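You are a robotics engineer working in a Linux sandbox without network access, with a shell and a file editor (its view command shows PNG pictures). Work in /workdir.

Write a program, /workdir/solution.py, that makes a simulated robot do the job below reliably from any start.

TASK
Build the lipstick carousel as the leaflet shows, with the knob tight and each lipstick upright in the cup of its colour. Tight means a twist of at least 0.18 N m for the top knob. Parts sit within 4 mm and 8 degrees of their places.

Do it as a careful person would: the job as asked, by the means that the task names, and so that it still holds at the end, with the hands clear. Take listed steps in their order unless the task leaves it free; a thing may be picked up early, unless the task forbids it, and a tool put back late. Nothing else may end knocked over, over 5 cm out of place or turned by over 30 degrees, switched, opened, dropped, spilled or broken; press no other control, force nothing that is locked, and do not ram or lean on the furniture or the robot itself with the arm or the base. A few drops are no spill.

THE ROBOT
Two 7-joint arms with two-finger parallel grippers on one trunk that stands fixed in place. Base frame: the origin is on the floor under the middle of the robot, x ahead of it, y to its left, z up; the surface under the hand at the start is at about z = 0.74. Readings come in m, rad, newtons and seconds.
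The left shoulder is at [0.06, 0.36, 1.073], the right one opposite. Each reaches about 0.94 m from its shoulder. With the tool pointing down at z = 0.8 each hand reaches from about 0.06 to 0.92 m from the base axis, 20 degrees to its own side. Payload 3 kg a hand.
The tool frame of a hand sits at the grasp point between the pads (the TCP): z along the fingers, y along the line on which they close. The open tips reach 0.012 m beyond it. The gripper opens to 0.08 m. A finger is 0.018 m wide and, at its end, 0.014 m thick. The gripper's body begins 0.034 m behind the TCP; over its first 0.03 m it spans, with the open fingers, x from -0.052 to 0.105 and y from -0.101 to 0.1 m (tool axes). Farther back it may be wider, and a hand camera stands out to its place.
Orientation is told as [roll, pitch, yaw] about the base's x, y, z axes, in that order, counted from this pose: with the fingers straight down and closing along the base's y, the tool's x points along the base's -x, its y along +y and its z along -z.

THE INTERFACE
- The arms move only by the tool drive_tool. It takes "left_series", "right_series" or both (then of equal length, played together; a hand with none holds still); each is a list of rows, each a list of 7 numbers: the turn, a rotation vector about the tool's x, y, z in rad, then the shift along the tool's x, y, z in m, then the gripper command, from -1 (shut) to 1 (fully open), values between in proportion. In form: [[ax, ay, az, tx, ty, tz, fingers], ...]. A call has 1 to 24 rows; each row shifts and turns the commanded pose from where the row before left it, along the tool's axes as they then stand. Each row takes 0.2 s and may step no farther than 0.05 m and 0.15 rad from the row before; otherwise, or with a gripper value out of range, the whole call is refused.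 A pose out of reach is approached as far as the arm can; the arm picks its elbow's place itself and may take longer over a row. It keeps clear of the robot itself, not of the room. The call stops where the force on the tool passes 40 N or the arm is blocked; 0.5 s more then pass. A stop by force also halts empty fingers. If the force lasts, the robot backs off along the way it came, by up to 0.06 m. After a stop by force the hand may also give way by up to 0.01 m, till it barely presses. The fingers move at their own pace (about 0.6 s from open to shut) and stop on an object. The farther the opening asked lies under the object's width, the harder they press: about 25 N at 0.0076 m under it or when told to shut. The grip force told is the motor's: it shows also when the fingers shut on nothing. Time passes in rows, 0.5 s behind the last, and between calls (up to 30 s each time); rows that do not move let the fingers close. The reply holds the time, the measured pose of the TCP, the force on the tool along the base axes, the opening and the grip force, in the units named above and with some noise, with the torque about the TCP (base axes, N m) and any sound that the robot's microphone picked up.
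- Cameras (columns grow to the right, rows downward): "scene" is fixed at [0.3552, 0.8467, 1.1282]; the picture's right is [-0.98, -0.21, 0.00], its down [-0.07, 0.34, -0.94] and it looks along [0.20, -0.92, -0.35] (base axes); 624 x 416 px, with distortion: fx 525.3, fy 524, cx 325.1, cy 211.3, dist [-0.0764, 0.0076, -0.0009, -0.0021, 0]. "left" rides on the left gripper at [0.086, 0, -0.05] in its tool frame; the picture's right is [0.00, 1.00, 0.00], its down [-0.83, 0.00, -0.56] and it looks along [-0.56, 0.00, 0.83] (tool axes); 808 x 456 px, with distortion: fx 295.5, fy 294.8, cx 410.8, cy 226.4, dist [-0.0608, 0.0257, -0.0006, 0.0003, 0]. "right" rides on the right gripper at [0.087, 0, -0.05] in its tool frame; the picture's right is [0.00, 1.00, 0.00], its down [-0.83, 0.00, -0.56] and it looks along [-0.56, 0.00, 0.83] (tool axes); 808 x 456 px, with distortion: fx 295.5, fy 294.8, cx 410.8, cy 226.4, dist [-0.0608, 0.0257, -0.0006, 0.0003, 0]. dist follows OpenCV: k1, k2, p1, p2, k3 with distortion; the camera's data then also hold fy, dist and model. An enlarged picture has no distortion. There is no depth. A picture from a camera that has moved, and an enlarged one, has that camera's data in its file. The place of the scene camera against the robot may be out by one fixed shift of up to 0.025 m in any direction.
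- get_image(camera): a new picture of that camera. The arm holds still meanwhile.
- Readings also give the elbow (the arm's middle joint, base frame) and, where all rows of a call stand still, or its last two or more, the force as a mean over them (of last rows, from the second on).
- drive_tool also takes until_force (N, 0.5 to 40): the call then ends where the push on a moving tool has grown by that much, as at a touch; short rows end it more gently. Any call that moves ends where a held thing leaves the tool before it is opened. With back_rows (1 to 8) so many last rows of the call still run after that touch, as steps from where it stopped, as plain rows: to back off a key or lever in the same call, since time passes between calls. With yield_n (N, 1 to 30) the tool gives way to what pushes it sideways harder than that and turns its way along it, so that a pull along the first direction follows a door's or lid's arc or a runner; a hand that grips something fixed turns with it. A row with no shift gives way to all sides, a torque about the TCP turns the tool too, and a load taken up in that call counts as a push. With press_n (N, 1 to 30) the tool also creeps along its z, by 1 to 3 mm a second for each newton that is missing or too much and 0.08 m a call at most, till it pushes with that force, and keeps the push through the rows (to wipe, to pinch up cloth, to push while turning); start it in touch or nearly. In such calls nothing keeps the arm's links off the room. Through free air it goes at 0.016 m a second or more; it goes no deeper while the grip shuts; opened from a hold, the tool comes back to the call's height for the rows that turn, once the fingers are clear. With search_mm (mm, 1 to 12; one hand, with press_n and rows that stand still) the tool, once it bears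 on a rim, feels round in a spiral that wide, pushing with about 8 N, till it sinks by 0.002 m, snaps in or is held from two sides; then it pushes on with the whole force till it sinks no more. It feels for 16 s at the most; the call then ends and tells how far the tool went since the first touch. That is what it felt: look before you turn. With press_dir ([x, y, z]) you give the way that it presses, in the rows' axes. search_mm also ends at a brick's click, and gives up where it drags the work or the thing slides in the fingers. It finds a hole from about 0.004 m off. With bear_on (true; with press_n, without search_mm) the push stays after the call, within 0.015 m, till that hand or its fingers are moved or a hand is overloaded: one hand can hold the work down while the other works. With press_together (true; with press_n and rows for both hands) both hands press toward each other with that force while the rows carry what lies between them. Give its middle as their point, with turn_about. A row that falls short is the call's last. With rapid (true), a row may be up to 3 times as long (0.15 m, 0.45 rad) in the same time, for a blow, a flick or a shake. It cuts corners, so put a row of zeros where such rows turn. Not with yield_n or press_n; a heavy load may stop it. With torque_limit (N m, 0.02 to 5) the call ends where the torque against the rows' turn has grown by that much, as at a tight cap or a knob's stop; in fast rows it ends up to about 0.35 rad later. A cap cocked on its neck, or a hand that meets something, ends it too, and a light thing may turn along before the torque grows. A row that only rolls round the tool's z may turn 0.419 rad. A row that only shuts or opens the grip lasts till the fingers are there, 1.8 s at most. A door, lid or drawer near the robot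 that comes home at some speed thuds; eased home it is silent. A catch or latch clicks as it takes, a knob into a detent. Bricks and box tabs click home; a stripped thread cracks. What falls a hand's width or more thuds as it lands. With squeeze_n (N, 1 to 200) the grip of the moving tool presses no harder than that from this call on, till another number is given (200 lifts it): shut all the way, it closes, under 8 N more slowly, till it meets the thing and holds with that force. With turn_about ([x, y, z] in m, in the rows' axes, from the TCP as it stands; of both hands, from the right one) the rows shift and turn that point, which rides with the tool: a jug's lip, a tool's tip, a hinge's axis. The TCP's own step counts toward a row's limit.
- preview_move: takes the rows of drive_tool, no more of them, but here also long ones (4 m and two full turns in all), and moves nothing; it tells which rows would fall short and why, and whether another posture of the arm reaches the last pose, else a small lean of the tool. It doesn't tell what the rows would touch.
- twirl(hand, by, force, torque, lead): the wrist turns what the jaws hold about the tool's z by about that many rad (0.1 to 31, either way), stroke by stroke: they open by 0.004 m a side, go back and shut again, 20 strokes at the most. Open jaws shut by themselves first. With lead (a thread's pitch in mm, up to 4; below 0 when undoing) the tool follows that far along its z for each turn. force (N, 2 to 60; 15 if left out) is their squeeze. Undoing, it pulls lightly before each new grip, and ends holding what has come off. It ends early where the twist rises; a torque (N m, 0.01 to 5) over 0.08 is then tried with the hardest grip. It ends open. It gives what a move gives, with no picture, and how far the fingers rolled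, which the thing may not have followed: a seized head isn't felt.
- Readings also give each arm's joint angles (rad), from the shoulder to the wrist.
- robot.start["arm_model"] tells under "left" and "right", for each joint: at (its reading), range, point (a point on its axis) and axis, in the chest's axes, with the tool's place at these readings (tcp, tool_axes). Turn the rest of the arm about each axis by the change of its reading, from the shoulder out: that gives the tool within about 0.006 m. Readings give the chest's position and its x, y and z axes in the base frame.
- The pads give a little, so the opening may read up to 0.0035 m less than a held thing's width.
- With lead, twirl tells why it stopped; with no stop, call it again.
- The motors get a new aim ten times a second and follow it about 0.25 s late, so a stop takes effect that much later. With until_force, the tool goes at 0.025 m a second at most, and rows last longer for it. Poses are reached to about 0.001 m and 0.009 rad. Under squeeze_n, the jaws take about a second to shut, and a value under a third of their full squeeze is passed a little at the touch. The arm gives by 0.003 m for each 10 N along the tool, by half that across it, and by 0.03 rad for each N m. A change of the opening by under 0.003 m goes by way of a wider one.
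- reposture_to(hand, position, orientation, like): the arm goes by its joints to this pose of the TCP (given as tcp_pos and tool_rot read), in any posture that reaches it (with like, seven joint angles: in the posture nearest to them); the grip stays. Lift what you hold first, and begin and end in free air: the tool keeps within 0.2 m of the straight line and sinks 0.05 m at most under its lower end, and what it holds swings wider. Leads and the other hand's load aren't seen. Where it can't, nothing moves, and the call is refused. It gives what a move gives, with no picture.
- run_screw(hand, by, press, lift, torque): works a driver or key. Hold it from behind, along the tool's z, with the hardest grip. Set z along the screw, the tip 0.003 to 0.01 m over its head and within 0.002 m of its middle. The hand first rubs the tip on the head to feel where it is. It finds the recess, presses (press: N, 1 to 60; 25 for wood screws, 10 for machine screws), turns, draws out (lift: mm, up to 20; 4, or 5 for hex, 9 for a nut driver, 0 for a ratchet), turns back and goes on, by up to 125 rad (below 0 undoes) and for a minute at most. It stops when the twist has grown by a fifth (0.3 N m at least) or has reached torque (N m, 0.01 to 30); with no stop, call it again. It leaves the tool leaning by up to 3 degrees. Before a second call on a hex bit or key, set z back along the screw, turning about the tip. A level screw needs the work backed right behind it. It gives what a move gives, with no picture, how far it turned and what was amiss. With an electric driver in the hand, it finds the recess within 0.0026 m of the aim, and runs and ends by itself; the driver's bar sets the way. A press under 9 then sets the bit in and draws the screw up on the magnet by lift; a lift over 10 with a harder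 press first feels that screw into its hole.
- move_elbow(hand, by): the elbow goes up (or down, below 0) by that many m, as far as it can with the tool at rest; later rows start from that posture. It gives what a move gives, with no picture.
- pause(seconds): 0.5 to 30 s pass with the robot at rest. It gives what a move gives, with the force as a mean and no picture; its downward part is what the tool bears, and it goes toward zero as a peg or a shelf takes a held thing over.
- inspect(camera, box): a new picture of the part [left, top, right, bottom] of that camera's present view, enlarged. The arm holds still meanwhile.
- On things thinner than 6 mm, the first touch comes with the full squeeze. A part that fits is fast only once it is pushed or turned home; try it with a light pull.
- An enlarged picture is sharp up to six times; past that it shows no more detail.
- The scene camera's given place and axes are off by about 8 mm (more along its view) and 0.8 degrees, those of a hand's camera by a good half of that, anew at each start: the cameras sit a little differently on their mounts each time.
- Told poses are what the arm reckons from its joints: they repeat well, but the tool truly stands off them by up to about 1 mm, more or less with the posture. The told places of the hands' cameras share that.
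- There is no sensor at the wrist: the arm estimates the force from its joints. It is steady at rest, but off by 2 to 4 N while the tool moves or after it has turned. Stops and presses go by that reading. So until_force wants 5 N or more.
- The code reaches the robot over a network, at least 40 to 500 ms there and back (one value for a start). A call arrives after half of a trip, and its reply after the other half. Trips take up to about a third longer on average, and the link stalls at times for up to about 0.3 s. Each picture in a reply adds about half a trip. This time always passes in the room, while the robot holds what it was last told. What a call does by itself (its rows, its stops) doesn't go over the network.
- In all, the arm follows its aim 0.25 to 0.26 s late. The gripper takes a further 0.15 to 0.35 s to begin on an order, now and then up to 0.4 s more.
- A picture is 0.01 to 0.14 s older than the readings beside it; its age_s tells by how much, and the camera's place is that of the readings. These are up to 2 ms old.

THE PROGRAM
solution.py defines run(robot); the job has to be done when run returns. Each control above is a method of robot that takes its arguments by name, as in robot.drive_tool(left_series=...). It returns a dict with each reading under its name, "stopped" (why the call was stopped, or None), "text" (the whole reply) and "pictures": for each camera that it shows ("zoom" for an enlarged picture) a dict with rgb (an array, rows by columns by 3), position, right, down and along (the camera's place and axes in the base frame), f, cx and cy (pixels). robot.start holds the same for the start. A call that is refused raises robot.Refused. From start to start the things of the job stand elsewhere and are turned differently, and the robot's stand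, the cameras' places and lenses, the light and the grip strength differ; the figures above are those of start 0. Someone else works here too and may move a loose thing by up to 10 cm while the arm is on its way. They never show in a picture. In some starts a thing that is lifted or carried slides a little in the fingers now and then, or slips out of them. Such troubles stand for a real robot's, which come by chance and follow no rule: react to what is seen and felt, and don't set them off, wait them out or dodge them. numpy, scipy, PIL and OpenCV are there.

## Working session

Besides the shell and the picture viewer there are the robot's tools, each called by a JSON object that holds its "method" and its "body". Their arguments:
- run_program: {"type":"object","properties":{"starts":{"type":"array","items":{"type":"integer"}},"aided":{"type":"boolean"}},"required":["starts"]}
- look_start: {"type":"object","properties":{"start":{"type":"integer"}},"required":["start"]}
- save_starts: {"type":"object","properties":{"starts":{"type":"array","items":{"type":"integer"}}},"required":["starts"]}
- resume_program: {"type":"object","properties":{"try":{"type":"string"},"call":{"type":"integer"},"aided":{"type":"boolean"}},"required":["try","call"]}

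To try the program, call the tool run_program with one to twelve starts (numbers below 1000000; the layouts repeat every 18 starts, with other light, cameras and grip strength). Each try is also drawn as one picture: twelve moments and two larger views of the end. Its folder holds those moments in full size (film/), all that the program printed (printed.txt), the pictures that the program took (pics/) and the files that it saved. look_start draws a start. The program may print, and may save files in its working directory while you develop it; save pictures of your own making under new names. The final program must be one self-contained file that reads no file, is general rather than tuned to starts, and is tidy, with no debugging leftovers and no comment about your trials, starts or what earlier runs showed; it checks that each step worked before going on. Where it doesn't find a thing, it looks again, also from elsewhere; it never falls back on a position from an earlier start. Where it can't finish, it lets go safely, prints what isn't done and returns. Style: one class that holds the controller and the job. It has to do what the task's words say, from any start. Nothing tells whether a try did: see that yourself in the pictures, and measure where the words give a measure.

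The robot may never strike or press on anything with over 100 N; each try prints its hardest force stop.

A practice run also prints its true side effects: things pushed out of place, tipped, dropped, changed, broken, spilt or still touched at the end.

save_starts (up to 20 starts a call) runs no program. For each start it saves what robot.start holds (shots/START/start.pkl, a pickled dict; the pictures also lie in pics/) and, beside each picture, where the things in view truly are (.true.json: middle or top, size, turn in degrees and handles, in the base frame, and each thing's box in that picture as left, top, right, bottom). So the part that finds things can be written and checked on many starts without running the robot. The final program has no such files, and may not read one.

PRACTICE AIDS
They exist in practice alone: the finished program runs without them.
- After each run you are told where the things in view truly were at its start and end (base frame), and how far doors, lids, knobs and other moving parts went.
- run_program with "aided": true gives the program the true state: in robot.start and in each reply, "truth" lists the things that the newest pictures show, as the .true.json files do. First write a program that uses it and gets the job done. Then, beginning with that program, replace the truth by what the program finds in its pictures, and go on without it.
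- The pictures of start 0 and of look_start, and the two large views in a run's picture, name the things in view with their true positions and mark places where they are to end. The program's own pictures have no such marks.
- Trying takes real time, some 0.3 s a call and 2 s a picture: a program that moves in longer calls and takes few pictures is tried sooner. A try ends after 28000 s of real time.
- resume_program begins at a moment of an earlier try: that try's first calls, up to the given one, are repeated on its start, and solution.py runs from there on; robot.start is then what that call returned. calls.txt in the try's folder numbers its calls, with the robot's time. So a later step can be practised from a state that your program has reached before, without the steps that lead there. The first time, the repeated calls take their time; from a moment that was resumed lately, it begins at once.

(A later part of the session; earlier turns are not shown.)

```bash
cd /workdir && sed -n 420,815p src/40_job.py
```

```text
        fit(groups, views, self.standing(), 0.006, cameras)
        if decks[1:]:
            turn_to_fit(decks[-1], views)
            self.reseat(self.places)
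        if arm.load is not None:
            self.centre_load(arm)
            before = arm.load.pose  #dev
            axes = self.tool(arm)[:3, :3]  #dev
            groups.append(([arm.load], self.load_slack(arm)))
            fit(groups[-1:], views, self.standing(), 0.016)
        fit(groups, views, self.standing(), 0.006, cameras)
        self.reseat([place for place in self.places if place.carrier is not self.base])
        for thing in decks:  #dev
            SHOW('  track', thing, views, self)  #dev
        LOG('  watcher', (views[-1].arm.shift - self.arms[views[-1].arm.side < 0].shift) * 1000)  #dev
        if match(decks[-1], views, self.standing()).score < 0.25:
            raise RuntimeError("the carousel is not where it was")
        if arm.load is not None:
            LOG('  in hand', axes.T @ (arm.load.pose - before)[:3, 3] * 1000, axes.T @ turn_of(arm.load.pose @ inv(before)) * 1000)  #dev
            SHOW('  load', arm.load, views, self)  #dev
            if not is_seen(arm.load, views, self.standing()):
                raise RuntimeError(f"the {arm.load.name} is not seen in the fingers")
            arm.hold = inv(arm.load.pose) @ self.tool(arm)

    def reseat(self, places):
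        """Lets the parts in these places follow their carriers; a turntable keeps its turn."""
        for place in places:
            if place.thing is not None:
                seat = place.carrier.pose @ place.seats[0]
                if place.name.endswith("turntable"):
                    seat = pose(seat[:3, 3], yaw_of(place.thing.pose) * UP)
                place.thing.pose = seat

    def confirm(self, thing, place, seat, views):
        """Notes a thing as being in its place if the views bear that out, and else as lost."""
        last, thing.pose = thing.pose, place.carrier.pose @ seat
        lean = 0.003 if place.carrier is self.base else 0.03
        slack = [MM, MM, 0.003, lean, lean, 0.1 * bool(thing.shape.period)]
        fit([([thing], slack)], views, self.standing(), 0.004)
        error = inv(place.carrier.pose @ seat) @ thing.pose
        LOG('  seat', error[:3, 3] * 1000, turn_of(error) * 1000)  #dev
        SHOW('  seat', thing, views, self)  #dev
        place.thing = thing
        if not (is_seen(thing, views, self.standing()) and norm(error[:3, 3]) < 0.003
                and lean_of(error) < 0.12):
            place.thing, thing.pose = None, last
            self.lose(thing)

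    # Planning

    def plan_transfer(self, thing, places, others):
        """Chooses the arm, the grip, the place and the pose in it for a thing."""
        heights, grip = relief([other for other in others if other is not thing]), grip_on(thing)
        floor = carried(thing.pose, thing.shape.cloud)[:, 2].min() + 1.5 * MM
        if len(thing.failures) % 2 and floor > TRAY - MM and not is_lying(thing):
            floor = max(floor, TRAY_RIM + 0.3 * MM)  # the tray's rim may have been in the way
        clutter = self.clutter + 1.5 * self.trays * (floor < TRAY - MM)
        setting_costs = {}

        def setting(arm, hold, place, seat):
            tool = place.carrier.pose @ seat @ hold
            # With its camera on its own side, a hand leaves the other hand a second view.
            yield 0.4 * abs(wrapped(yaw_of(tool) - 2.2 * arm.side))
            yield strain(arm, tool) + repeat_cost(thing, tool)
            fall = fall_height(heights, arm, tool, grip)
            yield (np.inf if fall > place.slide else 3 + 5 * fall if fall
                   else crowding(heights, arm, tool, release_opening(grip)))
            return dict(place=place, seat=seat)

        def best_setting(arm, hold):
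            return cheapest(setting(arm, hold, place, seat)
                            for place in places for seat in place.seats)

        def option(arm, hold, opening, off, cost):
            yield cost
            tool = thing.pose @ hold @ off
            tool = raised(tool, max(floor - lowest_tip(tool), 0))
            hold = inv(thing.pose) @ tool @ inv(off)
            yield 6 * max(arm.side * (places[0].carrier.pose - tool)[1, 3], 0)
            yield strain(arm, tool) + repeat_cost(thing, tool)
            kind = arm.name, *np.round(hold if thing.shape.period else hold[2], 3).flat
            if kind not in setting_costs:
                setting_costs[kind] = best_setting(arm, hold).cost
            yield setting_costs[kind]
            yield clutter_cost(clutter, thing, tool, opening)
            yield crowding(heights, arm, tool, opening)
            best = best_setting(arm, hold)
            yield best.cost - setting_costs[kind]
            return dict(thing=thing, grip=grip, arm=arm, opening=opening,
                        approach=inv(thing.pose) @ tool, place=best.place, seat=best.seat)

        return cheapest(option(arm, hold, opening, off, cost + extra)
                        for arm, (cost, hold), (extra, opening, off)
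                        in product(self.arms, holds(thing, grip), approaches(thing, grip)))

    def plan_aside(self, thing, obstacles=()):
        """A plan that stands a thing on a free spot. A squat one rights itself from a lean; one
        that cannot be stood up as it lies is first laid down another way round.
        """
        others = [other for other in (*self.standing(), *obstacles) if other is not thing]
        spot = free_spot(thing, others, self.bare)
        place = Record(carrier=Record(pose=spot), slide=0)
        lean = 0.4 * (is_lying(thing) and is_squat(thing))
        rest = pose(thing.shape.radius * np.sin(lean) * UP, lean * np.cross(thing.pose[2, :3], UP))
        place.seats = [spin(angle) @ rest for angle in spaced(0, TURN, TURN / 72)]
        plan = self.plan_transfer(thing, [place], others)
        if plan.cost == np.inf and is_lying(thing):
            seats = []
            for yaw in spaced(0, TURN, 0.4):
                laid = copy(thing)
                laid.pose = spot @ spin(yaw) @ lying_pose(thing.name)
                if self.plan_transfer(laid, [place], others).cost < 10:
                    seats.append(inv(spot) @ laid.pose)
            place.seats, place.slide = seats, 0.012
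            plan = self.plan_transfer(thing, [place], others)
        return plan

    def plan_step(self, name):
        """A plan that puts a part of this name in its place, or else clears the way for that."""
        places = self.free_places(name)[:4 if name == "divider" else 1]
        parts = [thing for thing in self.loose() if thing.name == name]
        direct = (self.plan_transfer(part, places, self.standing())
                  for part in parts if not is_lying(part))
        for plan in chain(direct, map(self.plan_aside, self.loose_near(parts[0], 0.13))):
            if plan.cost < np.inf:
                return plan
        raise RuntimeError(f"there is no way to grip the {name}")

    # The steps

    def pick(self, plan):
        arm, thing, views = plan.arm, plan.thing, []
        arm.opening = plan.opening
        slack = table_slack(thing, 0.003, MM)
        if plan.grip.offset:  # a divider, seen edge-on, shows little of its length and height
            slack = slack_along(thing.pose, [0.4 * MM, 3 * MM, 0.4 * MM, 0.04, 0, 0.1])
        above = (carried(thing.pose, thing.shape.cloud)[:, 2].max() + 0.008
                 - lowest_tip(thing.pose @ plan.approach))
        for move, height in ((self.travel, above + 0.08), (self.settle, above)):
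            move(arm, raised(thing.pose @ plan.approach, height))
            views.append(self.look(arm, carried(thing.pose, thing.shape.middle),
                                   thing.shape.size + 0.012))
            fit([([thing], slack)], views, self.standing(), 0.006)
            SHOW('  pick', thing, views, self)  #dev
            if not is_seen(thing, views[-1:], self.standing()):
                raise RuntimeError(f"the {thing.name} is not where it was")
        plan.origin = thing.pose
        self.settle(arm, raised(thing.pose @ plan.approach, above - 0.004))
        leeway = np.clip(above / 5, 2.5 * MM, 4.5 * MM)
        if self.lower(arm, thing.pose @ plan.approach) > leeway:
            raise RuntimeError(f"the fingers do not get down beside the {thing.name}")
        self.set_fingers(arm, 0)
        LOG('  held', (inv(self.tool(arm)) @ thing.pose)[:3, 3] * 1000, self.width(arm), self.readings[arm.name + '_grip_force'], self.readings[arm.name + '_force'])  #dev
        arm.load = thing
        self.centre_load(arm)
        self.check_load(arm, 1.2 * MM)  # a wider grip has caught a tray's rim as well
        self.glide(arm, raised(self.tool(arm), 0.03), pace=0.01)

    def insert(self, plan):
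        """Lines the load up over its place and lowers it as far as the hand can follow."""
        arm, thing, place = plan.arm, plan.thing, plan.place

        def seated(height=0.0):
            return raised(place.carrier.pose @ plan.seat @ arm.hold, height)

        self.travel(arm, seated(place.depth + 0.018))
        self.stand_by(self.other(arm))
        leeway, moves = np.clip(place.depth / 3, 2 * MM, 6 * MM), [self.lower]
        for _ in range(6):
            mouth = carried(place.carrier.pose @ plan.seat, place.depth * UP)
            self.track(arm, [self.look_at_load(arm), self.watch(arm, mouth)])
            error = inv(self.tool(arm)) @ seated(place.depth + 0.018)
            LOG('  error', error[:3, 3] * 1000, turn_of(error) * 1000)  #dev
            if norm(error[:3, 3]) < 0.005 and norm(turn_of(error)) < 0.07:
                MISALIGN(self, arm)  #dev
                fall = fall_height(relief(self.standing()), arm, seated(), plan.grip)
                self.settle(arm, seated(place.depth + 0.003), 0.5 * MM)
                if any(move(arm, seated(min(fall, place.slide))) < leeway for move in moves):
                    return
                moves = [self.lower, self.feel_in, self.feel_in]
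            self.glide(arm, seated(place.depth + 0.018), pace=0.01)
        raise RuntimeError(f"the {thing.name} does not go into its place")

    def release(self, arm):
        arm.load = None
        self.set_fingers(arm, release_opening(self.step.grip))

    def set_down(self, arm, goal):
        """Lowers the load on to the table or a tray, with the tool at about this pose."""
        self.travel(arm, raised(goal, 0.03))
        self.settle(arm, raised(goal, 0.025))
        self.lower(arm, raised(goal, -0.003))
        self.release(arm)
        self.glide(arm, raised(self.tool(arm), 0.08), pace=0.025)

    def set_aside(self, plan):
        arm, thing = plan.arm, plan.thing
        before = thing.pose  #dev
        fit([([thing], self.load_slack(arm))], [self.look_at_load(arm)], self.standing(), 0.006)
        LOG('  aside', self.tool(arm)[:3, :3].T @ (thing.pose - before)[:3, 3] * 1000, self.tool(arm)[:3, :3].T @ turn_of(thing.pose @ inv(before)) * 1000)  #dev
        arm.hold = inv(thing.pose) @ self.tool(arm)
        self.set_down(arm, plan.place.carrier.pose @ plan.seat @ arm.hold)
        self.lose(thing)

    def advance_slots(self, step):
        """Pushes the divider between the open fingers round the post, if the way is clear, to
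        bring a free slot to where the hand reaches it and the other hand sees it well.
        """
        arm, post, start = step.arm, pose(self.base.pose[:3, 3]), self.tool(step.arm)
        heights = relief([self.leaflet, *(part for part in self.loose() if part is not step.thing)])

        def swung(angle):
            return post @ spin(angle) @ inv(post) @ start

        here, aim = yaw_of(self.large.pose @ step.place.seats[0]), 3 / 8 * TURN * arm.side
        if posture(arm, swung(aim - here))[0] < FOLDED + 0.05:
            aim = here
        angles = [wrapped(aim - yaw_of(self.large.pose @ place.seats[0]))
                  for place in self.free_places("divider") if place is not step.place]
        for angle in sorted(angles, key=abs):
            if not 0.25 < abs(angle) < 2.4:
                return
            swing = [swung(angle * (1 - np.cos(phase)) / 2)
                     for phase in np.linspace(0, np.pi, int(4 + 11 * abs(angle)))[1:]]
            LOG('  swing', angle, max(strain(arm, tool) + crowding(heights, arm, tool, 0) for tool in swing))  #dev
            if all(strain(arm, tool) + crowding(heights, arm, tool, 0) < 2.5 for tool in swing):
                self.drive(arm, swing)
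                self.large.pose = self.large.pose @ spin(yaw_of(self.tool(arm) @ inv(start)))
                self.reseat(self.places)
                return

    def check_seat(self, step):
        """Lifts the open hand and makes sure that the thing has stayed in its place."""
        arm, thing, place = step.arm, step.thing, step.place
        thing.pose = place.carrier.pose @ step.seat
        self.glide(arm, raised(self.tool(arm), 0.08), pace=0.025)
        middle = carried(thing.pose, thing.shape.middle)
        views = [self.look(arm, middle, thing.shape.size + 0.035), self.watch(arm, middle)]
        self.track(arm, views)
        self.confirm(thing, place, step.seat, views)
        if place.thing is None:
            raise RuntimeError(f"the {thing.name} is not seen in its place")

    def transfer(self, plan):
        LOG('==', plan.thing.name, self.readings['t'], plan.arm.name, round(plan.cost, 1), plan.opening, posture(plan.arm, T := plan.thing.pose @ plan.approach), np.degrees([lean_of(T @ DOWN), np.arcsin(T[2, 1]), yaw_of(T @ DOWN)]), '' if among(plan.place, self.places) else ('ASIDE', plan.place.carrier.pose[:3, 3], lean_of(plan.seat)))  #dev
        arm, place, self.step = plan.arm, plan.place, plan
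        self.stand_by(self.other(arm))
        self.pick(plan)
        if among(place, self.places):
            self.insert(plan)
            self.release(arm)
            if place.name == "divider":
                self.advance_slots(plan)
            self.check_seat(plan)
        else:
            self.set_aside(plan)
        self.step = None
        self.find_missing()

    def roll(self, arm, steps, **options):
        start = self.tool(arm)
        return self.drive(arm, [start @ spin(angle) for angle in np.cumsum(steps)], **options)

    def turn_knob(self, arm, steps):
        """One stroke, pressing so that the base does not turn along. Returns its twist: the
        wrist's torque at the end, less what it reads once the fingers are open.
        """
        torque, limit = arm.name + "_wrist_torque", 0.35
        self.set_fingers(arm, 0)
        if abs(self.width(arm) - 2 * MODELS["knob"].radius) > 0.003:
            self.set_fingers(arm, KNOB_OPENING)
            raise RuntimeError("the knob is not between the fingers")
        start = self.readings[torque][2]
        stopped = self.roll(arm, [0, 0, 0, *steps], press_n=14, torque_limit=limit)
        end = self.readings[torque][2]
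        LOG('  stroke', round(posture(arm, self.tool(arm))[1], 2), self.tool(arm)[:3, 3], self.width(arm), self.readings[arm.name + '_force'])  #dev
        self.set_fingers(arm, KNOB_OPENING)
        if "torque" in stopped:
            return max(start + limit - self.readings[torque][2], TIGHT)
        return end - self.readings[torque][2]

    def tighten(self, place):
        """Runs the knob down its thread, then goes on gently until it proves to be tight."""
        def grip(arm):
            axis = carried(self.base.pose, (KNOB_HOME + 0.018) * UP)
            return wrist_frame(arm, axis, -UP) @ spin(arm.side * TURN / 8 - STROKE)

        arm = min(self.arms, key=lambda arm: abs(posture(arm, grip(arm))[0] - 0.5))
        self.step = step = Record(arm=arm, thing=place.thing, place=place,
                                  seat=pose((place.thing.pose - self.base.pose)[2, 3] * UP))
        self.stand_by(self.other(arm))
        arm.opening, firm = KNOB_OPENING, False
        for stroke in range(35):
            if stroke == 0 or firm:  # a firm stroke may shift the base
                spot = place.thing.pose[:3, 3]
                self.travel(arm, raised(grip(arm), 0.045))
                self.track(arm, [self.look(arm, spot - 0.03 * UP, 0.08), self.watch(arm, spot)])
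                self.settle(arm, raised(grip(arm), 0.03))
            self.settle(arm, grip(arm))
            gap = step.seat[2, 3] - KNOB_HOME
            if firm or gap < 0.6 * PITCH:
                self.twists.append(self.turn_knob(arm, [0.06] * 15))
                firm = self.twists[-1] >= TIGHT
            else:  # the reading of a fast stroke is too rough to count
                firm = self.turn_knob(arm, [0.3] * 12) >= TIGHT
            turned = posture(arm, self.tool(arm))[1] + STROKE
            step.seat = raised(step.seat, -min(turned / TURN * PITCH, gap))
            count = int(turned / 0.3) + 3
            self.roll(arm, [-turned / count] * count)
            LOG('  twist', self.twists[-1], firm, self.readings['t'], self.tool(arm)[2, 3], PEEK(self, self.other(arm)) if self.twists[-1] > 0.15 else '')  #dev
            if is_tight(self.twists):
                self.check_seat(step)
                self.step, place.seats = None, [step.seat]
                return
        raise RuntimeError("the knob does not get tight")

    def clear_corners(self):
        """Sets aside those parts that the turntables would keep the hands from later on."""
        turntables = [Record(shape=MODELS[place.name], pose=self.base.pose @ raised(seat, 0.022))
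                      for place in self.places if place.name.endswith("turntable")
                      for seat in place.seats]
        for thing in self.loose_near(self.base, 0.2):
            if not thing.shape.period:
                later = self.plan_aside(thing, turntables).cost
                LOG('corner', thing.name, later)  #dev
                if later > 9 and (plan := self.plan_aside(thing)).cost < later - 2:
                    self.transfer(plan)

    def follow_leaflet(self):
        if len(self.decks()) == 1:
            self.clear_corners()
        for place in self.places:
            for _ in range(6):
                if place.thing is None:
                    self.transfer(self.plan_step(place.name))
            if place.thing is None:
                raise RuntimeError(f"there is no way to put the {place.name} in its place")
            if place.name == "knob" and not is_tight(self.twists):
                self.tighten(place)

    def check_work(self):
        views = self.find_carousel()
        for place in self.places[-len(SHADES):]:
            self.confirm(place.thing, place, place.seats[0], views)
        if self.loose():
            raise RuntimeError(f"the {self.loose()[0].name} is no longer seen in its cup")

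    def free_hands(self):
        for arm in self.arms:
            self.unwind(arm)
            if arm.load is not None:
                self.set_down(arm, self.step.origin @ arm.hold)
            elif self.tool(arm)[2, 3] < TABLE + 0.2:
                self.glide(arm, raised(self.tool(arm), 0.08), pace=0.025)

    def take_stock(self):
        """After a setback, finds out what has become of the carousel and of the last part."""
        step = self.step
        if step is not None:
            step.thing.failures.append(self.tool(step.arm))
        self.free_hands()
        views, self.step = self.find_carousel(), None
        if step is not None and among(step.place, self.places):
            self.confirm(step.thing, step.place, step.seat, views)
        elif step is not None:
            self.lose(step.thing)

    def build(self):
        setbacks = []
        while len(setbacks) < 20 and all(setbacks.count(setback) < 6 for setback in setbacks):
            try:
                if self.clutter is None:
                    self.survey()
                else:
                    self.take_stock()
                self.find_missing()
                self.follow_leaflet()
                self.check_work()
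                break
            except (RuntimeError, self.robot.Refused) as setback:
                print("Setback:", setback)
                LOG('SETBACK', setback, [(self.width(a), self.tool(a)[:3, 3]) for a in self.arms], self.readings['t'])  #dev
                setbacks.append(str(setback))
        with suppress(RuntimeError, self.robot.Refused):
            self.free_hands()
            for arm in self.arms:
                self.travel(arm, arm.rest)
        undone = [place.name for place in self.places if place.thing is None]
        undone += ["tightening the knob"] * (not is_tight(self.twists))
        print("Not done: " + ", ".join(undone) if undone else
              f"The carousel is built; the knob took a twist of {max(self.twists):.2f} N m.")


def run(robot):
    robot = RECORD(robot)  #dev
    CarouselBuilder(robot).build()
```

```bash
cd /workdir && cat dev/lg.sh; for s in 267 260 252 204 261 263 253 254; do echo == $s; sh dev/lg.sh 032_start$s | grep -E "MISALIGN|lower|feel|transfer|SETBACK|Setback|TRANSFER" | cut -c1-150 | grep -B3 -A1 feel | head -60; done
```

```text
#!/bin/sh
# compact log view: dev/lg.sh RUN [extra exclusions]
grep -v -E "bias|settle|survey|watcher| track |${2:-zzzz}" /workdir/runs/$1/log.txt | sed 's/stopped in row/STOP/g; s/ (\(left\|right\) hand): the force on the tool changed by as much as was asked; the commanded pose now lies on the row.s line, as far along as the tool got/ force/; s/ (\(left\|right\) hand): the torque grew by the amount asked; the commanded pose is now the measured one/ torque/; s/TEXT drive_tool/T/; s/  */ /g' | cut -c1-230
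== 267
47 lower [-0.5 -0.7 24.2] STOP 11 force (-0.4 -1.6 -3.8)
53 MISALIGN [ 2.4 1.4 -0. ]
58 lower [-0.2 0.2 26.2] STOP 9 force (0.5 0.1 1.7)
59 feel [ -1.8 -1.8 -29.7] [-2. -1.6 -3.5]
69 lower [ 0.2 -0. 0. ] None (0 0.6 0.3)
--
77 lower [-0.8 -1.4 52.7] STOP 10 force (0.5 0.3 0.9)
80 MISALIGN [ 2.8 0.4 -0. ]
82 lower [ 0.1 -0.2 54.5] STOP 9 force (-2 -1.9 0.5)
83 feel [ -2.7 -0.2 -57.7] [-2.6 -0.4 -3.2]
96 lower [ 0. 0.2 -0.5] None (-1.5 -0.4 2.1)
--
105 lower [-0.3 -0.5 19.5] STOP 11 force (-0.5 -0.2 1.2)
108 MISALIGN [-0.7 -2.7 -0. ]
110 lower [ 0.1 0.1 19.6] STOP 11 force (0.5 1 2.1)
111 feel [ 1.8 1.1 -21.2] [ 1.9 1.2 -1.6]
122 lower [ 0.3 0.1 -0.5] None (-0.7 0.6 -0.5)
--
198 lower [ 0. -0.1 32.7] STOP 10 force (-0.3 -0.3 -0.7)
201 MISALIGN [-0.8 -2.7 -0. ]
203 lower [ 0.5 -0. 32.6] STOP 10 force (0.3 0.1 0.7)
204 feel [ 0.2 2.1 -35.5] [ 0.7 2.1 -2.9]
214 lower [ 0.2 -0. -0.3] None (-0.3 -2.3 2)
--
221 lower [ 0.2 -0.1 26.3] STOP 9 force (-0.9 1.5 0.6)
224 MISALIGN [-0.3 -2.8 -0. ]
226 lower [ 0. 0. 26.1] STOP 9 force (0.3 0.1 0.5)
227 feel [ 0.2 2.2 -29.6] [ 0.2 2.2 -3.5]
238 lower [-0.1 -0.1 0.3] None (-0.8 0.7 -0.3)
--
265 lower [ 0. 0.2 17. ] STOP 4 force (0.4 -0.4 0.8)
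268 MISALIGN [-2.8 -0.5 -0. ]
270 lower [ 0.4 -0.2 16. ] STOP 4 force (0.5 -0.5 0.8)
271 feel [ 1.9 -0.2 -15.6] [ 2.3 -0.4 0.4]
282 lower [ 0.3 -0.3 0.1] None (-1.4 0.2 1.2)
== 260
77 lower [-0.2 0.2 27.6] STOP 9 force (-0.7 -0.8 2)
80 MISALIGN [ 2.4 1.4 -0. ]
82 lower [ 0.1 -0.2 27.7] STOP 10 force (-0.3 0.4 0)
83 feel [ -2.5 -0.6 -31.4] [-2.4 -0.8 -3.7]
93 lower [ 0.1 -0.1 0.1] None (0 0.4 0)
--
100 lower [-1.3 -1.4 52.8] STOP 11 force (-1.6 -1.8 -0.3)
103 MISALIGN [ 2.8 0.4 -0. ]
107 lower [-0.8 -0.5 68.5] STOP 5 force (-0.4 0.4 0.9)
108 feel [ -2.2 -0.2 -72.8] [-3. -0.7 -4.3]
120 lower [ 0.2 -0. -0.7] None (-0.3 -0.1 -0.6)
--
148 lower [ 0.6 1.1 15.3] STOP 13 force (0.5 2.1 0.3)
151 MISALIGN [-1.1 2.6 -0. ]
153 lower [ 0.1 0.1 19.6] STOP 12 force (0.7 -0.5 1.9)
154 feel [ 1.8 -2.1 -21. ] [ 1.9 -2. -1.4]
165 lower [0.5 0.2 0.3] None (-0.4 0.9 -0.5)
--
230 lower [ 0.4 1.2 31.7] STOP 11 force (-0.5 2.3 1.5)
233 MISALIGN [ 1.9 2.1 -0. ]
235 lower [ 0.1 -0. 32.1] STOP 10 force (-1.5 -2.1 0.4)
236 feel [ -1.6 -1.5 -35.9] [-1.5 -1.5 -3.8]
247 lower [-0.1 -0.3 -0.2] None (0.2 0.1 -0.3)
--
278 lower [ 0.2 0.4 26.5] STOP 10 force (-0.5 -0.3 1.7)
281 MISALIGN [-0.9 -2.7 -0. ]
283 lower [ 0.1 0.3 26.5] STOP 10 force (0 -0.5 0.5)
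284 feel [ 0.6 2.2 -30.6] [ 0.7 2.5 -4.1]
295 lower [ 0.3 -0.2 0.4] None (-0.2 1.4 1.7)
--
326 lower [ 0.2 -0.3 17.4] STOP 5 force (0.5 0.1 -0.2)
329 MISALIGN [ 2.8 0. -0. ]
334 lower [ 0.2 0.3 16.9] STOP 4 force (0.1 0.2 0.6)
335 feel [ -3.4 -0.4 -16.9] [-3.2 -0.1 -0. ]
345 lower [0.5831 0.0686 0.7661] None (-0.4 -1.2 1.4)
== 252
67 lower [ 0.2 -0.8 26.2] STOP 11 force (1.6 -1.2 0.5)
70 MISALIGN [ 2.4 1.4 -0. ]
72 lower [-0.1 -0. 27.1] STOP 10 force (0.2 -0.4 1.2)
73 feel [ -1.7 -1.4 -29.9] [-1.8 -1.4 -2.8]
83 lower [ 0.9 -0.5 -0.3] None (0.2 0.8 -0.4)
--
90 lower [-1.2 -1.5 52.3] STOP 11 force (-0.3 -1.8 1.3)
93 MISALIGN [ 2.8 0.4 -0. ]
95 lower [-0. -1.1 53.8] STOP 10 force (-0.7 -0.2 -0.7)
96 feel [ -2.3 0.4 -56.5] [-2.3 -0.7 -2.7]
108 lower [ 0.4 -0.2 0.1] None (-0.6 -0.9 -1.4)
--
180 lower [ 0.1 -0.2 19.6] STOP 12 force (0.1 0.7 0.3)
183 MISALIGN [-2.3 1.6 -0. ]
185 lower [ 0.9 0.5 19.6] STOP 11 force (0.7 0.4 1.8)
186 feel [ 3.9 -2.3 -21.4] [ 4.8 -1.8 -1.8]
197 lower [-0.3 0.3 0.3] None (0 0.4 -0.4)
--
207 lower [-0. -0.5 32.1] STOP 11 force (0.1 -0.4 -0.9)
210 MISALIGN [-0.8 -2.7 -0. ]
213 lower [ 0. 0.6 30.7] STOP 11 force (0.7 -1 -0.7)
214 feel [ 3.9 3.3 -33.7] [ 3.9 3.9 -3. ]
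227 lower [-0.5 0.3 0.5] None (0.6 -2.1 0.7)
--
235 lower [ 0.3 -0. 26.9] STOP 10 force (-0.6 1.2 -0.3)
238 MISALIGN [-0.3 -2.8 -0. ]
241 lower [ 0.8 -0.2 27.3] STOP 10 force (0.4 -1.4 1.2)
242 feel [ -0.3 2.6 -30.2] [ 0.5 2.4 -2.9]
252 lower [-0.2 -1.1 -0.2] None (0.1 -0.4 1.2)
--
259 lower [ 0.4 1.7 14.1] STOP 20 force (0.7 4.1 -1.8)
265 MISALIGN [-0.7 2.7 -0. ]
267 lower [ 1.2 -0.7 40.1] STOP 11 force (1.4 1.5 1.2)
268 feel [ -4.4 0.7 -39.7] [-3.2 -0. 0.4]
281 lower [ 0.5 -0. -0.6] None (-1.2 -0.1 0.9)
--
305 lower [-0.2 -0.1 2.6] None (0 1.3 2.9)
308 MISALIGN [ 2.8 0. -0. ]
312 lower [-0.1 -0.2 2.3] None (-0.9 0.2 3.4)
313 feel [ 2.8 -1. -1.4] [ 2.7 -1.2 0.9]
== 204
50 lower [ 0.3 -1.7 24.9] STOP 11 force (-0.1 -1.5 0.7)
53 MISALIGN [ 2.4 1.4 -0. ]
56 lower [-0.8 -0.8 25.4] STOP 11 force (0 -1 0.5)
57 feel [ -1. -0.4 -28.7] [-1.8 -1.2 -3.3]
67 lower [ 0.3 -0.6 0.4] None (-0.9 -0.4 0.9)
--
74 lower [-0.5 -0.9 53.2] STOP 10 force (-1.2 -1 -1.6)
77 MISALIGN [ 2.8 0.4 -0. ]
79 lower [-0.6 -0.3 53.4] STOP 10 force (-0.1 -1.2 -0.1)
80 feel [ -1.4 -0.8 -57. ] [-2. -1.1 -3.6]
91 lower [ 0.4 -0.5 -0. ] None (1.1 -0.1 -1)
--
126 lower [ 0.5 -0.3 19.9] STOP 11 force (0.3 0 -0.7)
129 MISALIGN [ 1. -2.6 -0. ]
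134 lower [ 0.3 -0.5 19.5] STOP 12 force (0.3 -0.8 0.7)
135 feel [ 1.2 -1.7 -20.7] [ 1.5 -2.2 -1.2]
147 lower [ 0.2 -0.2 -0.8] None (0.5 -0.4 1)
--
157 lower [ 0.3 0.2 38.6] STOP 5 force (-0.9 0.3 2.1)
160 MISALIGN [-2.3 1.6 -0. ]
164 lower [ 0.7 0.1 19.4] STOP 12 force (0.5 0 0)
165 feel [ -0.3 -2.2 -21. ] [ 0.4 -2.1 -1.6]
176 lower [0.2 0. 0.3] None (1 0.1 0.6)
--
206 lower [ 0.2 0.2 30.1] STOP 9 force (-1.3 -0.1 2)
209 MISALIGN [ 1.9 2.1 -0. ]
214 lower [ 0.7 -0.1 30.3] STOP 10 force (0.8 0.1 1.3)
215 feel [ -2.3 -2.4 -33.8] [-1.6 -2.5 -3.5]
226 lower [-0.3 0.2 -0.5] None (0.7 0.3 0.7)
--
233 lower [ 0.2 0.2 26.4] STOP 10 force (0.9 -0.4 -0.8)
236 MISALIGN [-0.9 -2.7 -0. ]
239 lower [ 0.2 0.3 26.1] STOP 10 force (-0.1 1.6 -0.6)
240 feel [ 1. 2.5 -31. ] [ 1.2 2.8 -4.9]
250 lower [0.2 0.1 0.2] None (-1 -0.8 0.1)
--
278 lower [ 0.8 -0.3 16.8] STOP 5 force (0.3 -0.4 -1.8)
281 MISALIGN [ 2.7 -0.6 -0. ]
286 lower [ 0.1 -0.7 16.8] STOP 5 force (0.4 -0.5 -0.1)
287 feel [ -3.5 1.7 -17. ] [-3.4 1. -0.2]
297 lower [-0.2 -0. 0.3] None (0.4 0.4 0.2)
== 261
47 lower [-0.3 -0.2 27.9] STOP 10 force (0.1 0.8 -0.2)
50 MISALIGN [ 2.4 1.4 -0. ]
52 lower [-0.4 0.2 25.2] STOP 11 force (-0.1 1 -0.9)
53 feel [-0.8 -0.3 -5.9] [-1.2 -0.1 19.3]
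54 feel [-1.3 -1.7 -5.8] [-2.5 -1.8 13.5]
57 MISALIGN [ 2. 2. -0.]
59 lower [-0.6 -0.1 25.8] STOP 10 force (-0.4 -1.2 -1)
60 feel [ -2. -1.2 -28.8] [-2.6 -1.3 -3. ]
71 lower [ 0.9 0.6 -0.1] None (1.9 -1.9 -0.4)
--
78 lower [-0.8 -0.4 53.2] STOP 10 force (-1.2 -0.2 0.7)
81 MISALIGN [-2.8 -0.1 -0. ]
85 lower [ 1.1 -0.2 52.4] STOP 11 force (0 -1.2 -2.5)
86 feel [ 1.6 -0.4 -56.8] [ 2.7 -0.6 -4.4]
97 lower [0.1 0. 0.3] None (0.3 -0.7 -0.4)
--
156 lower [-0.1 0.9 19.9] STOP 11 force (0.1 -1.7 1.6)
159 MISALIGN [-2.3 1.6 -0. ]
161 lower [ 0.2 -0.1 19.8] STOP 12 force (-0.2 -1.4 1.3)
162 feel [ 1.4 -1.7 -20.7] [ 1.6 -1.8 -0.9]
174 lower [ 0.2 -0.4 -0.4] None (0.4 0.9 1.2)
--
226 lower [ 0.5 -0.3 34.1] STOP 9 force (-0.1 1.4 1.7)
229 MISALIGN [ 1.9 2.1 -0. ]
231 lower [-0.7 -0.7 33.3] STOP 10 force (-0.9 -1.3 0.8)
232 feel [ -0.7 -1.2 -37.6] [-1.4 -1.9 -4.3]
242 lower [ 0. 0.3 -0.2] None (-1.1 1.1 -1.9)
--
251 lower [ 0.5 0. 28.5] STOP 10 force (0.8 1.2 -0.6)
254 MISALIGN [-0.9 -2.7 -0. ]
256 lower [ 0.3 -0.1 28.6] STOP 10 force (-0.4 0.1 -0.9)
257 feel [ 1.2 2.2 -32.6] [ 1.5 2.1 -4. ]
268 lower [0.7 0.2 0.2] None (0.3 0.9 1.1)
--
296 lower [ 0.2 0. 17. ] STOP 4 force (-1 0.6 0.9)
299 MISALIGN [ 2.7 -0.6 -0. ]
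303 lower [ 0.1 -0. 17.1] STOP 5 force (0.6 1.4 -0.1)
304 feel [ -1.8 1. -17. ] [-1.7 1. 0.1]
314 lower [-0.2 1. -0. ] None (0.3 1.5 0.8)
== 263
67 lower [-0.2 0.3 27.4] STOP 10 force (-0.6 1.7 0.3)
70 MISALIGN [ 2.4 1.4 -0. ]
75 lower [ 0.7 -0.1 26.8] STOP 10 force (0.2 -1.2 0.9)
76 feel [ -2.3 -1.3 -31.1] [-1.6 -1.4 -4.3]
87 lower [-0.6 0.2 0.4] None (-0.5 0.3 0.9)
--
97 lower [-0.1 -1.7 54.2] STOP 10 force (0.4 -1.9 0.8)
100 MISALIGN [ 2.8 0.4 -0. ]
103 lower [-0.8 -0.2 53.9] STOP 10 force (-0.6 -0.3 -1.3)
104 feel [ -2. -0.3 -58. ] [-2.8 -0.5 -4.1]
115 lower [ 0.3 -0.2 0.3] None (1.8 -0.5 -0.7)
--
170 lower [-0.2 0.8 19.7] STOP 11 force (-0.2 -0.6 -0.3)
173 MISALIGN [-2.3 1.6 -0. ]
177 lower [ 0.6 0.7 19.1] STOP 12 force (-0.7 -1.2 0.7)
178 feel [ -1.3 3.4 -20.7] [-0.7 4.1 -1.6]
189 lower [0.1 0.1 0.1] None (-0.2 0.7 -0.9)
--
221 lower [ 0.4 0.4 31.7] STOP 10 force (-0.4 0.8 0.3)
224 MISALIGN [ 1.9 2.1 -0. ]
226 lower [ 0.2 -0.5 31.7] STOP 10 force (-0.3 -0.2 1)
227 feel [ -1.9 -1. -35.8] [-1.7 -1.5 -4.1]
237 lower [-0.5 -0. -0.3] None (-0.3 -1.6 -0.5)
--
246 lower [ 0.2 0.2 26.7] STOP 11 force (1.4 0.1 -0.9)
249 MISALIGN [-0.9 -2.7 -0. ]
254 lower [ 0.3 0.2 26.7] STOP 10 force (0.8 -0.7 1.1)
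255 feel [ 0.8 2.3 -31. ] [ 1.1 2.5 -4.3]
266 lower [-0.1 -0.6 -0.1] None (-0.4 -0.1 -0.5)
--
293 lower [ 0.4 0.1 16.9] STOP 4 force (-0.7 -0.7 -0.5)
296 MISALIGN [ 2.7 -0.6 -0. ]
298 lower [ 0.4 0.4 16.8] STOP 4 force (-0.7 0.8 0.8)
299 feel [ -2.7 0. -17. ] [-2.3 0.4 -0.2]
309 lower [ 0.3 -0.2 0.6] None (-1.1 -0.3 -0.1)
== 253
46 lower [-0.5 0. 27.7] STOP 10 force (-0.7 0.2 -2.4)
49 MISALIGN [ 2.4 1.4 -0. ]
52 lower [-0.9 0.5 24.5] STOP 12 force (0 1.3 -2.9)
53 feel [ 0. 0.9 -8.5] [-0.9 1.4 16. ]
54 feel [-0.5 -2.1 -8.8] [-1.4 -0.7 7.2]
60 MISALIGN [ 2. 2. -0.]
64 lower [-0.6 -0. 25.4] STOP 11 force (-0.2 -1.1 -2.5)
65 feel [ -1.1 -1.2 -29.7] [-1.7 -1.2 -4.3]
76 lower [0.4 0. 0.1] None (-0.9 0.6 0.4)
--
83 lower [-0.1 0.2 68.2] STOP 4 force (-1.4 0.9 -3.6)
86 MISALIGN [-2.8 -0.1 -0. ]
89 lower [ 1.2 -0.2 52.8] STOP 11 force (0.2 -0.6 -2.6)
90 feel [ 0.8 -0.2 -55.6] [ 2. -0.4 -2.8]
101 lower [ 0.3 -0.6 -0.4] None (-1.2 -0.6 0)
--
111 lower [ 0.5 -0.4 19.7] STOP 12 force (-1.9 0.1 -0.5)
114 MISALIGN [-1.1 2.6 -0. ]
116 lower [-0.6 0.4 19.9] STOP 11 force (-0.6 -1.4 -0.2)
117 feel [ 0.5 -2.8 -21.3] [-0.1 -2.4 -1.4]
129 lower [-0.1 0.5 -0.1] None (-0.6 1.5 1.2)
--
137 lower [ 0.2 0.7 18.8] STOP 12 force (2.9 -1.1 1.5)
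140 MISALIGN [-1.1 2.6 -0. ]
145 lower [-0.8 0.3 19.4] STOP 12 force (-0.4 1.5 0.9)
146 feel [ 3.7 -0.3 -21. ] [ 2.9 -0. -1.6]
158 lower [-0.4 0. -0.5] None (0.5 -1.2 0.7)
--
165 lower [ 0.9 0.1 19.4] STOP 12 force (1.3 -0.5 1.6)
168 MISALIGN [-2.7 -0.7 -0. ]
170 lower [-0.3 0.6 19.7] STOP 11 force (-1.4 -1 1.4)
171 feel [ 3.2 -0.8 -21.1] [ 2.9 -0.2 -1.4]
183 lower [0.6 0. 0.5] None (0.5 0 2.1)
--
212 lower [ 0.2 0.4 31.5] STOP 10 force (-4.8 -2.6 -0.1)
215 MISALIGN [-0.3 -2.8 -0. ]
217 lower [ 1. 0.3 31.9] STOP 10 force (0.8 -1.5 1.1)
218 feel [ -0.6 2.6 -20.8] [ 0.4 2.9 11.1]
219 feel [ -0.1 0.2 -14.2] [ 0.3 3.1 -3.1]
230 lower [0.2 0.6 0.3] None (0.7 -0.4 -0.3)
--
240 lower [ 0.4 0.1 27.4] STOP 9 force (0.4 1.7 -1.7)
243 MISALIGN [-0.7 2.7 -0. ]
245 lower [-0.1 -0.1 27.7] STOP 11 force (0.3 0.4 0.5)
246 feel [ 1. -1.8 -30.6] [ 0.9 -1.9 -2.9]
257 lower [-0.4 0.3 -0. ] None (0.4 0.9 -0.1)
--
288 lower [ 0.5 -0.1 17. ] STOP 4 force (-0.2 3.1 -0.2)
291 MISALIGN [ 2.8 0. -0. ]
295 lower [-0.8 -0.4 16.6] STOP 4 force (-0.4 1.8 1.2)
296 feel [ -0.9 0.4 -16.6] [-1.7 0. -0. ]
306 lower [ 0.7 -0.2 0.4] None (1 0.3 1)
== 254
100 lower [-0.2 -0.1 27.4] STOP 10 force (-0.8 -0.4 -2.1)
103 MISALIGN [ 2.4 1.4 -0. ]
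105 lower [ 0.2 -0.7 27.2] STOP 10 force (0 -1 0.8)
106 feel [ -1.9 -0.8 -30.1] [-1.7 -1.5 -2.9]
116 lower [-0.7 0.4 0.2] None (-0.7 1.1 0.2)
--
126 lower [-0.9 -1.3 53.1] STOP 11 force (-1.8 -1.1 -1.1)
129 MISALIGN [ 2.8 0.4 -0. ]
131 lower [-0.1 -0.1 53.5] STOP 9 force (0 -0.5 -0.7)
132 feel [ -2.5 -0.4 -56.9] [-2.6 -0.5 -3.4]
143 lower [ 0.2 0.3 -0.3] None (0.1 -0.2 -0.2)
--
200 lower [ 0.6 -0.3 19.4] STOP 11 force (0.4 0.8 2.3)
203 MISALIGN [-2.3 1.6 -0. ]
205 lower [ 0.1 0. 19.3] STOP 12 force (-2.3 1 0.7)
206 feel [ 2.1 -2.6 -20.7] [ 2.2 -2.6 -1.4]
219 lower [ 0. 0.1 -0.2] None (0.9 0.5 -1.4)
--
244 lower [-0.2 -0. 33.3] STOP 10 force (0.1 0.2 1)
247 MISALIGN [ 1.9 2.1 -0. ]
249 lower [ 0.1 -0.7 32.4] STOP 10 force (-0.9 0.2 -0.6)
250 feel [ -1.4 -1.1 -36. ] [-1.3 -1.8 -3.6]
260 lower [-0.3 0.7 -0.4] None (-0.1 -1.4 -1.4)
--
267 lower [ 0.3 0.7 28.4] STOP 11 force (2.4 0.7 -1.2)
273 MISALIGN [-0.9 -2.7 -0. ]
276 lower [-0.1 0.8 30.7] STOP 10 force (0.9 0.8 -0.1)
277 feel [ 0.5 2.8 -51.1] [ 0.4 3.6 -20.4]
288 lower [0.1 0.5 0.2] None (-0.1 0.1 0.7)
--
314 lower [ 0. -0.1 17. ] STOP 4 force (-0.1 -0.4 -0.4)
317 MISALIGN [ 2.7 -0.6 -0. ]
319 lower [ 0.2 -0.1 16.5] STOP 4 force (0.3 -0.8 0)
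320 feel [ -2.7 1.4 -16.9] [-2.5 1.3 -0.4]
330 lower [-0.7 -0.5 -0.2] None (-0.1 -0.5 1.8)
```

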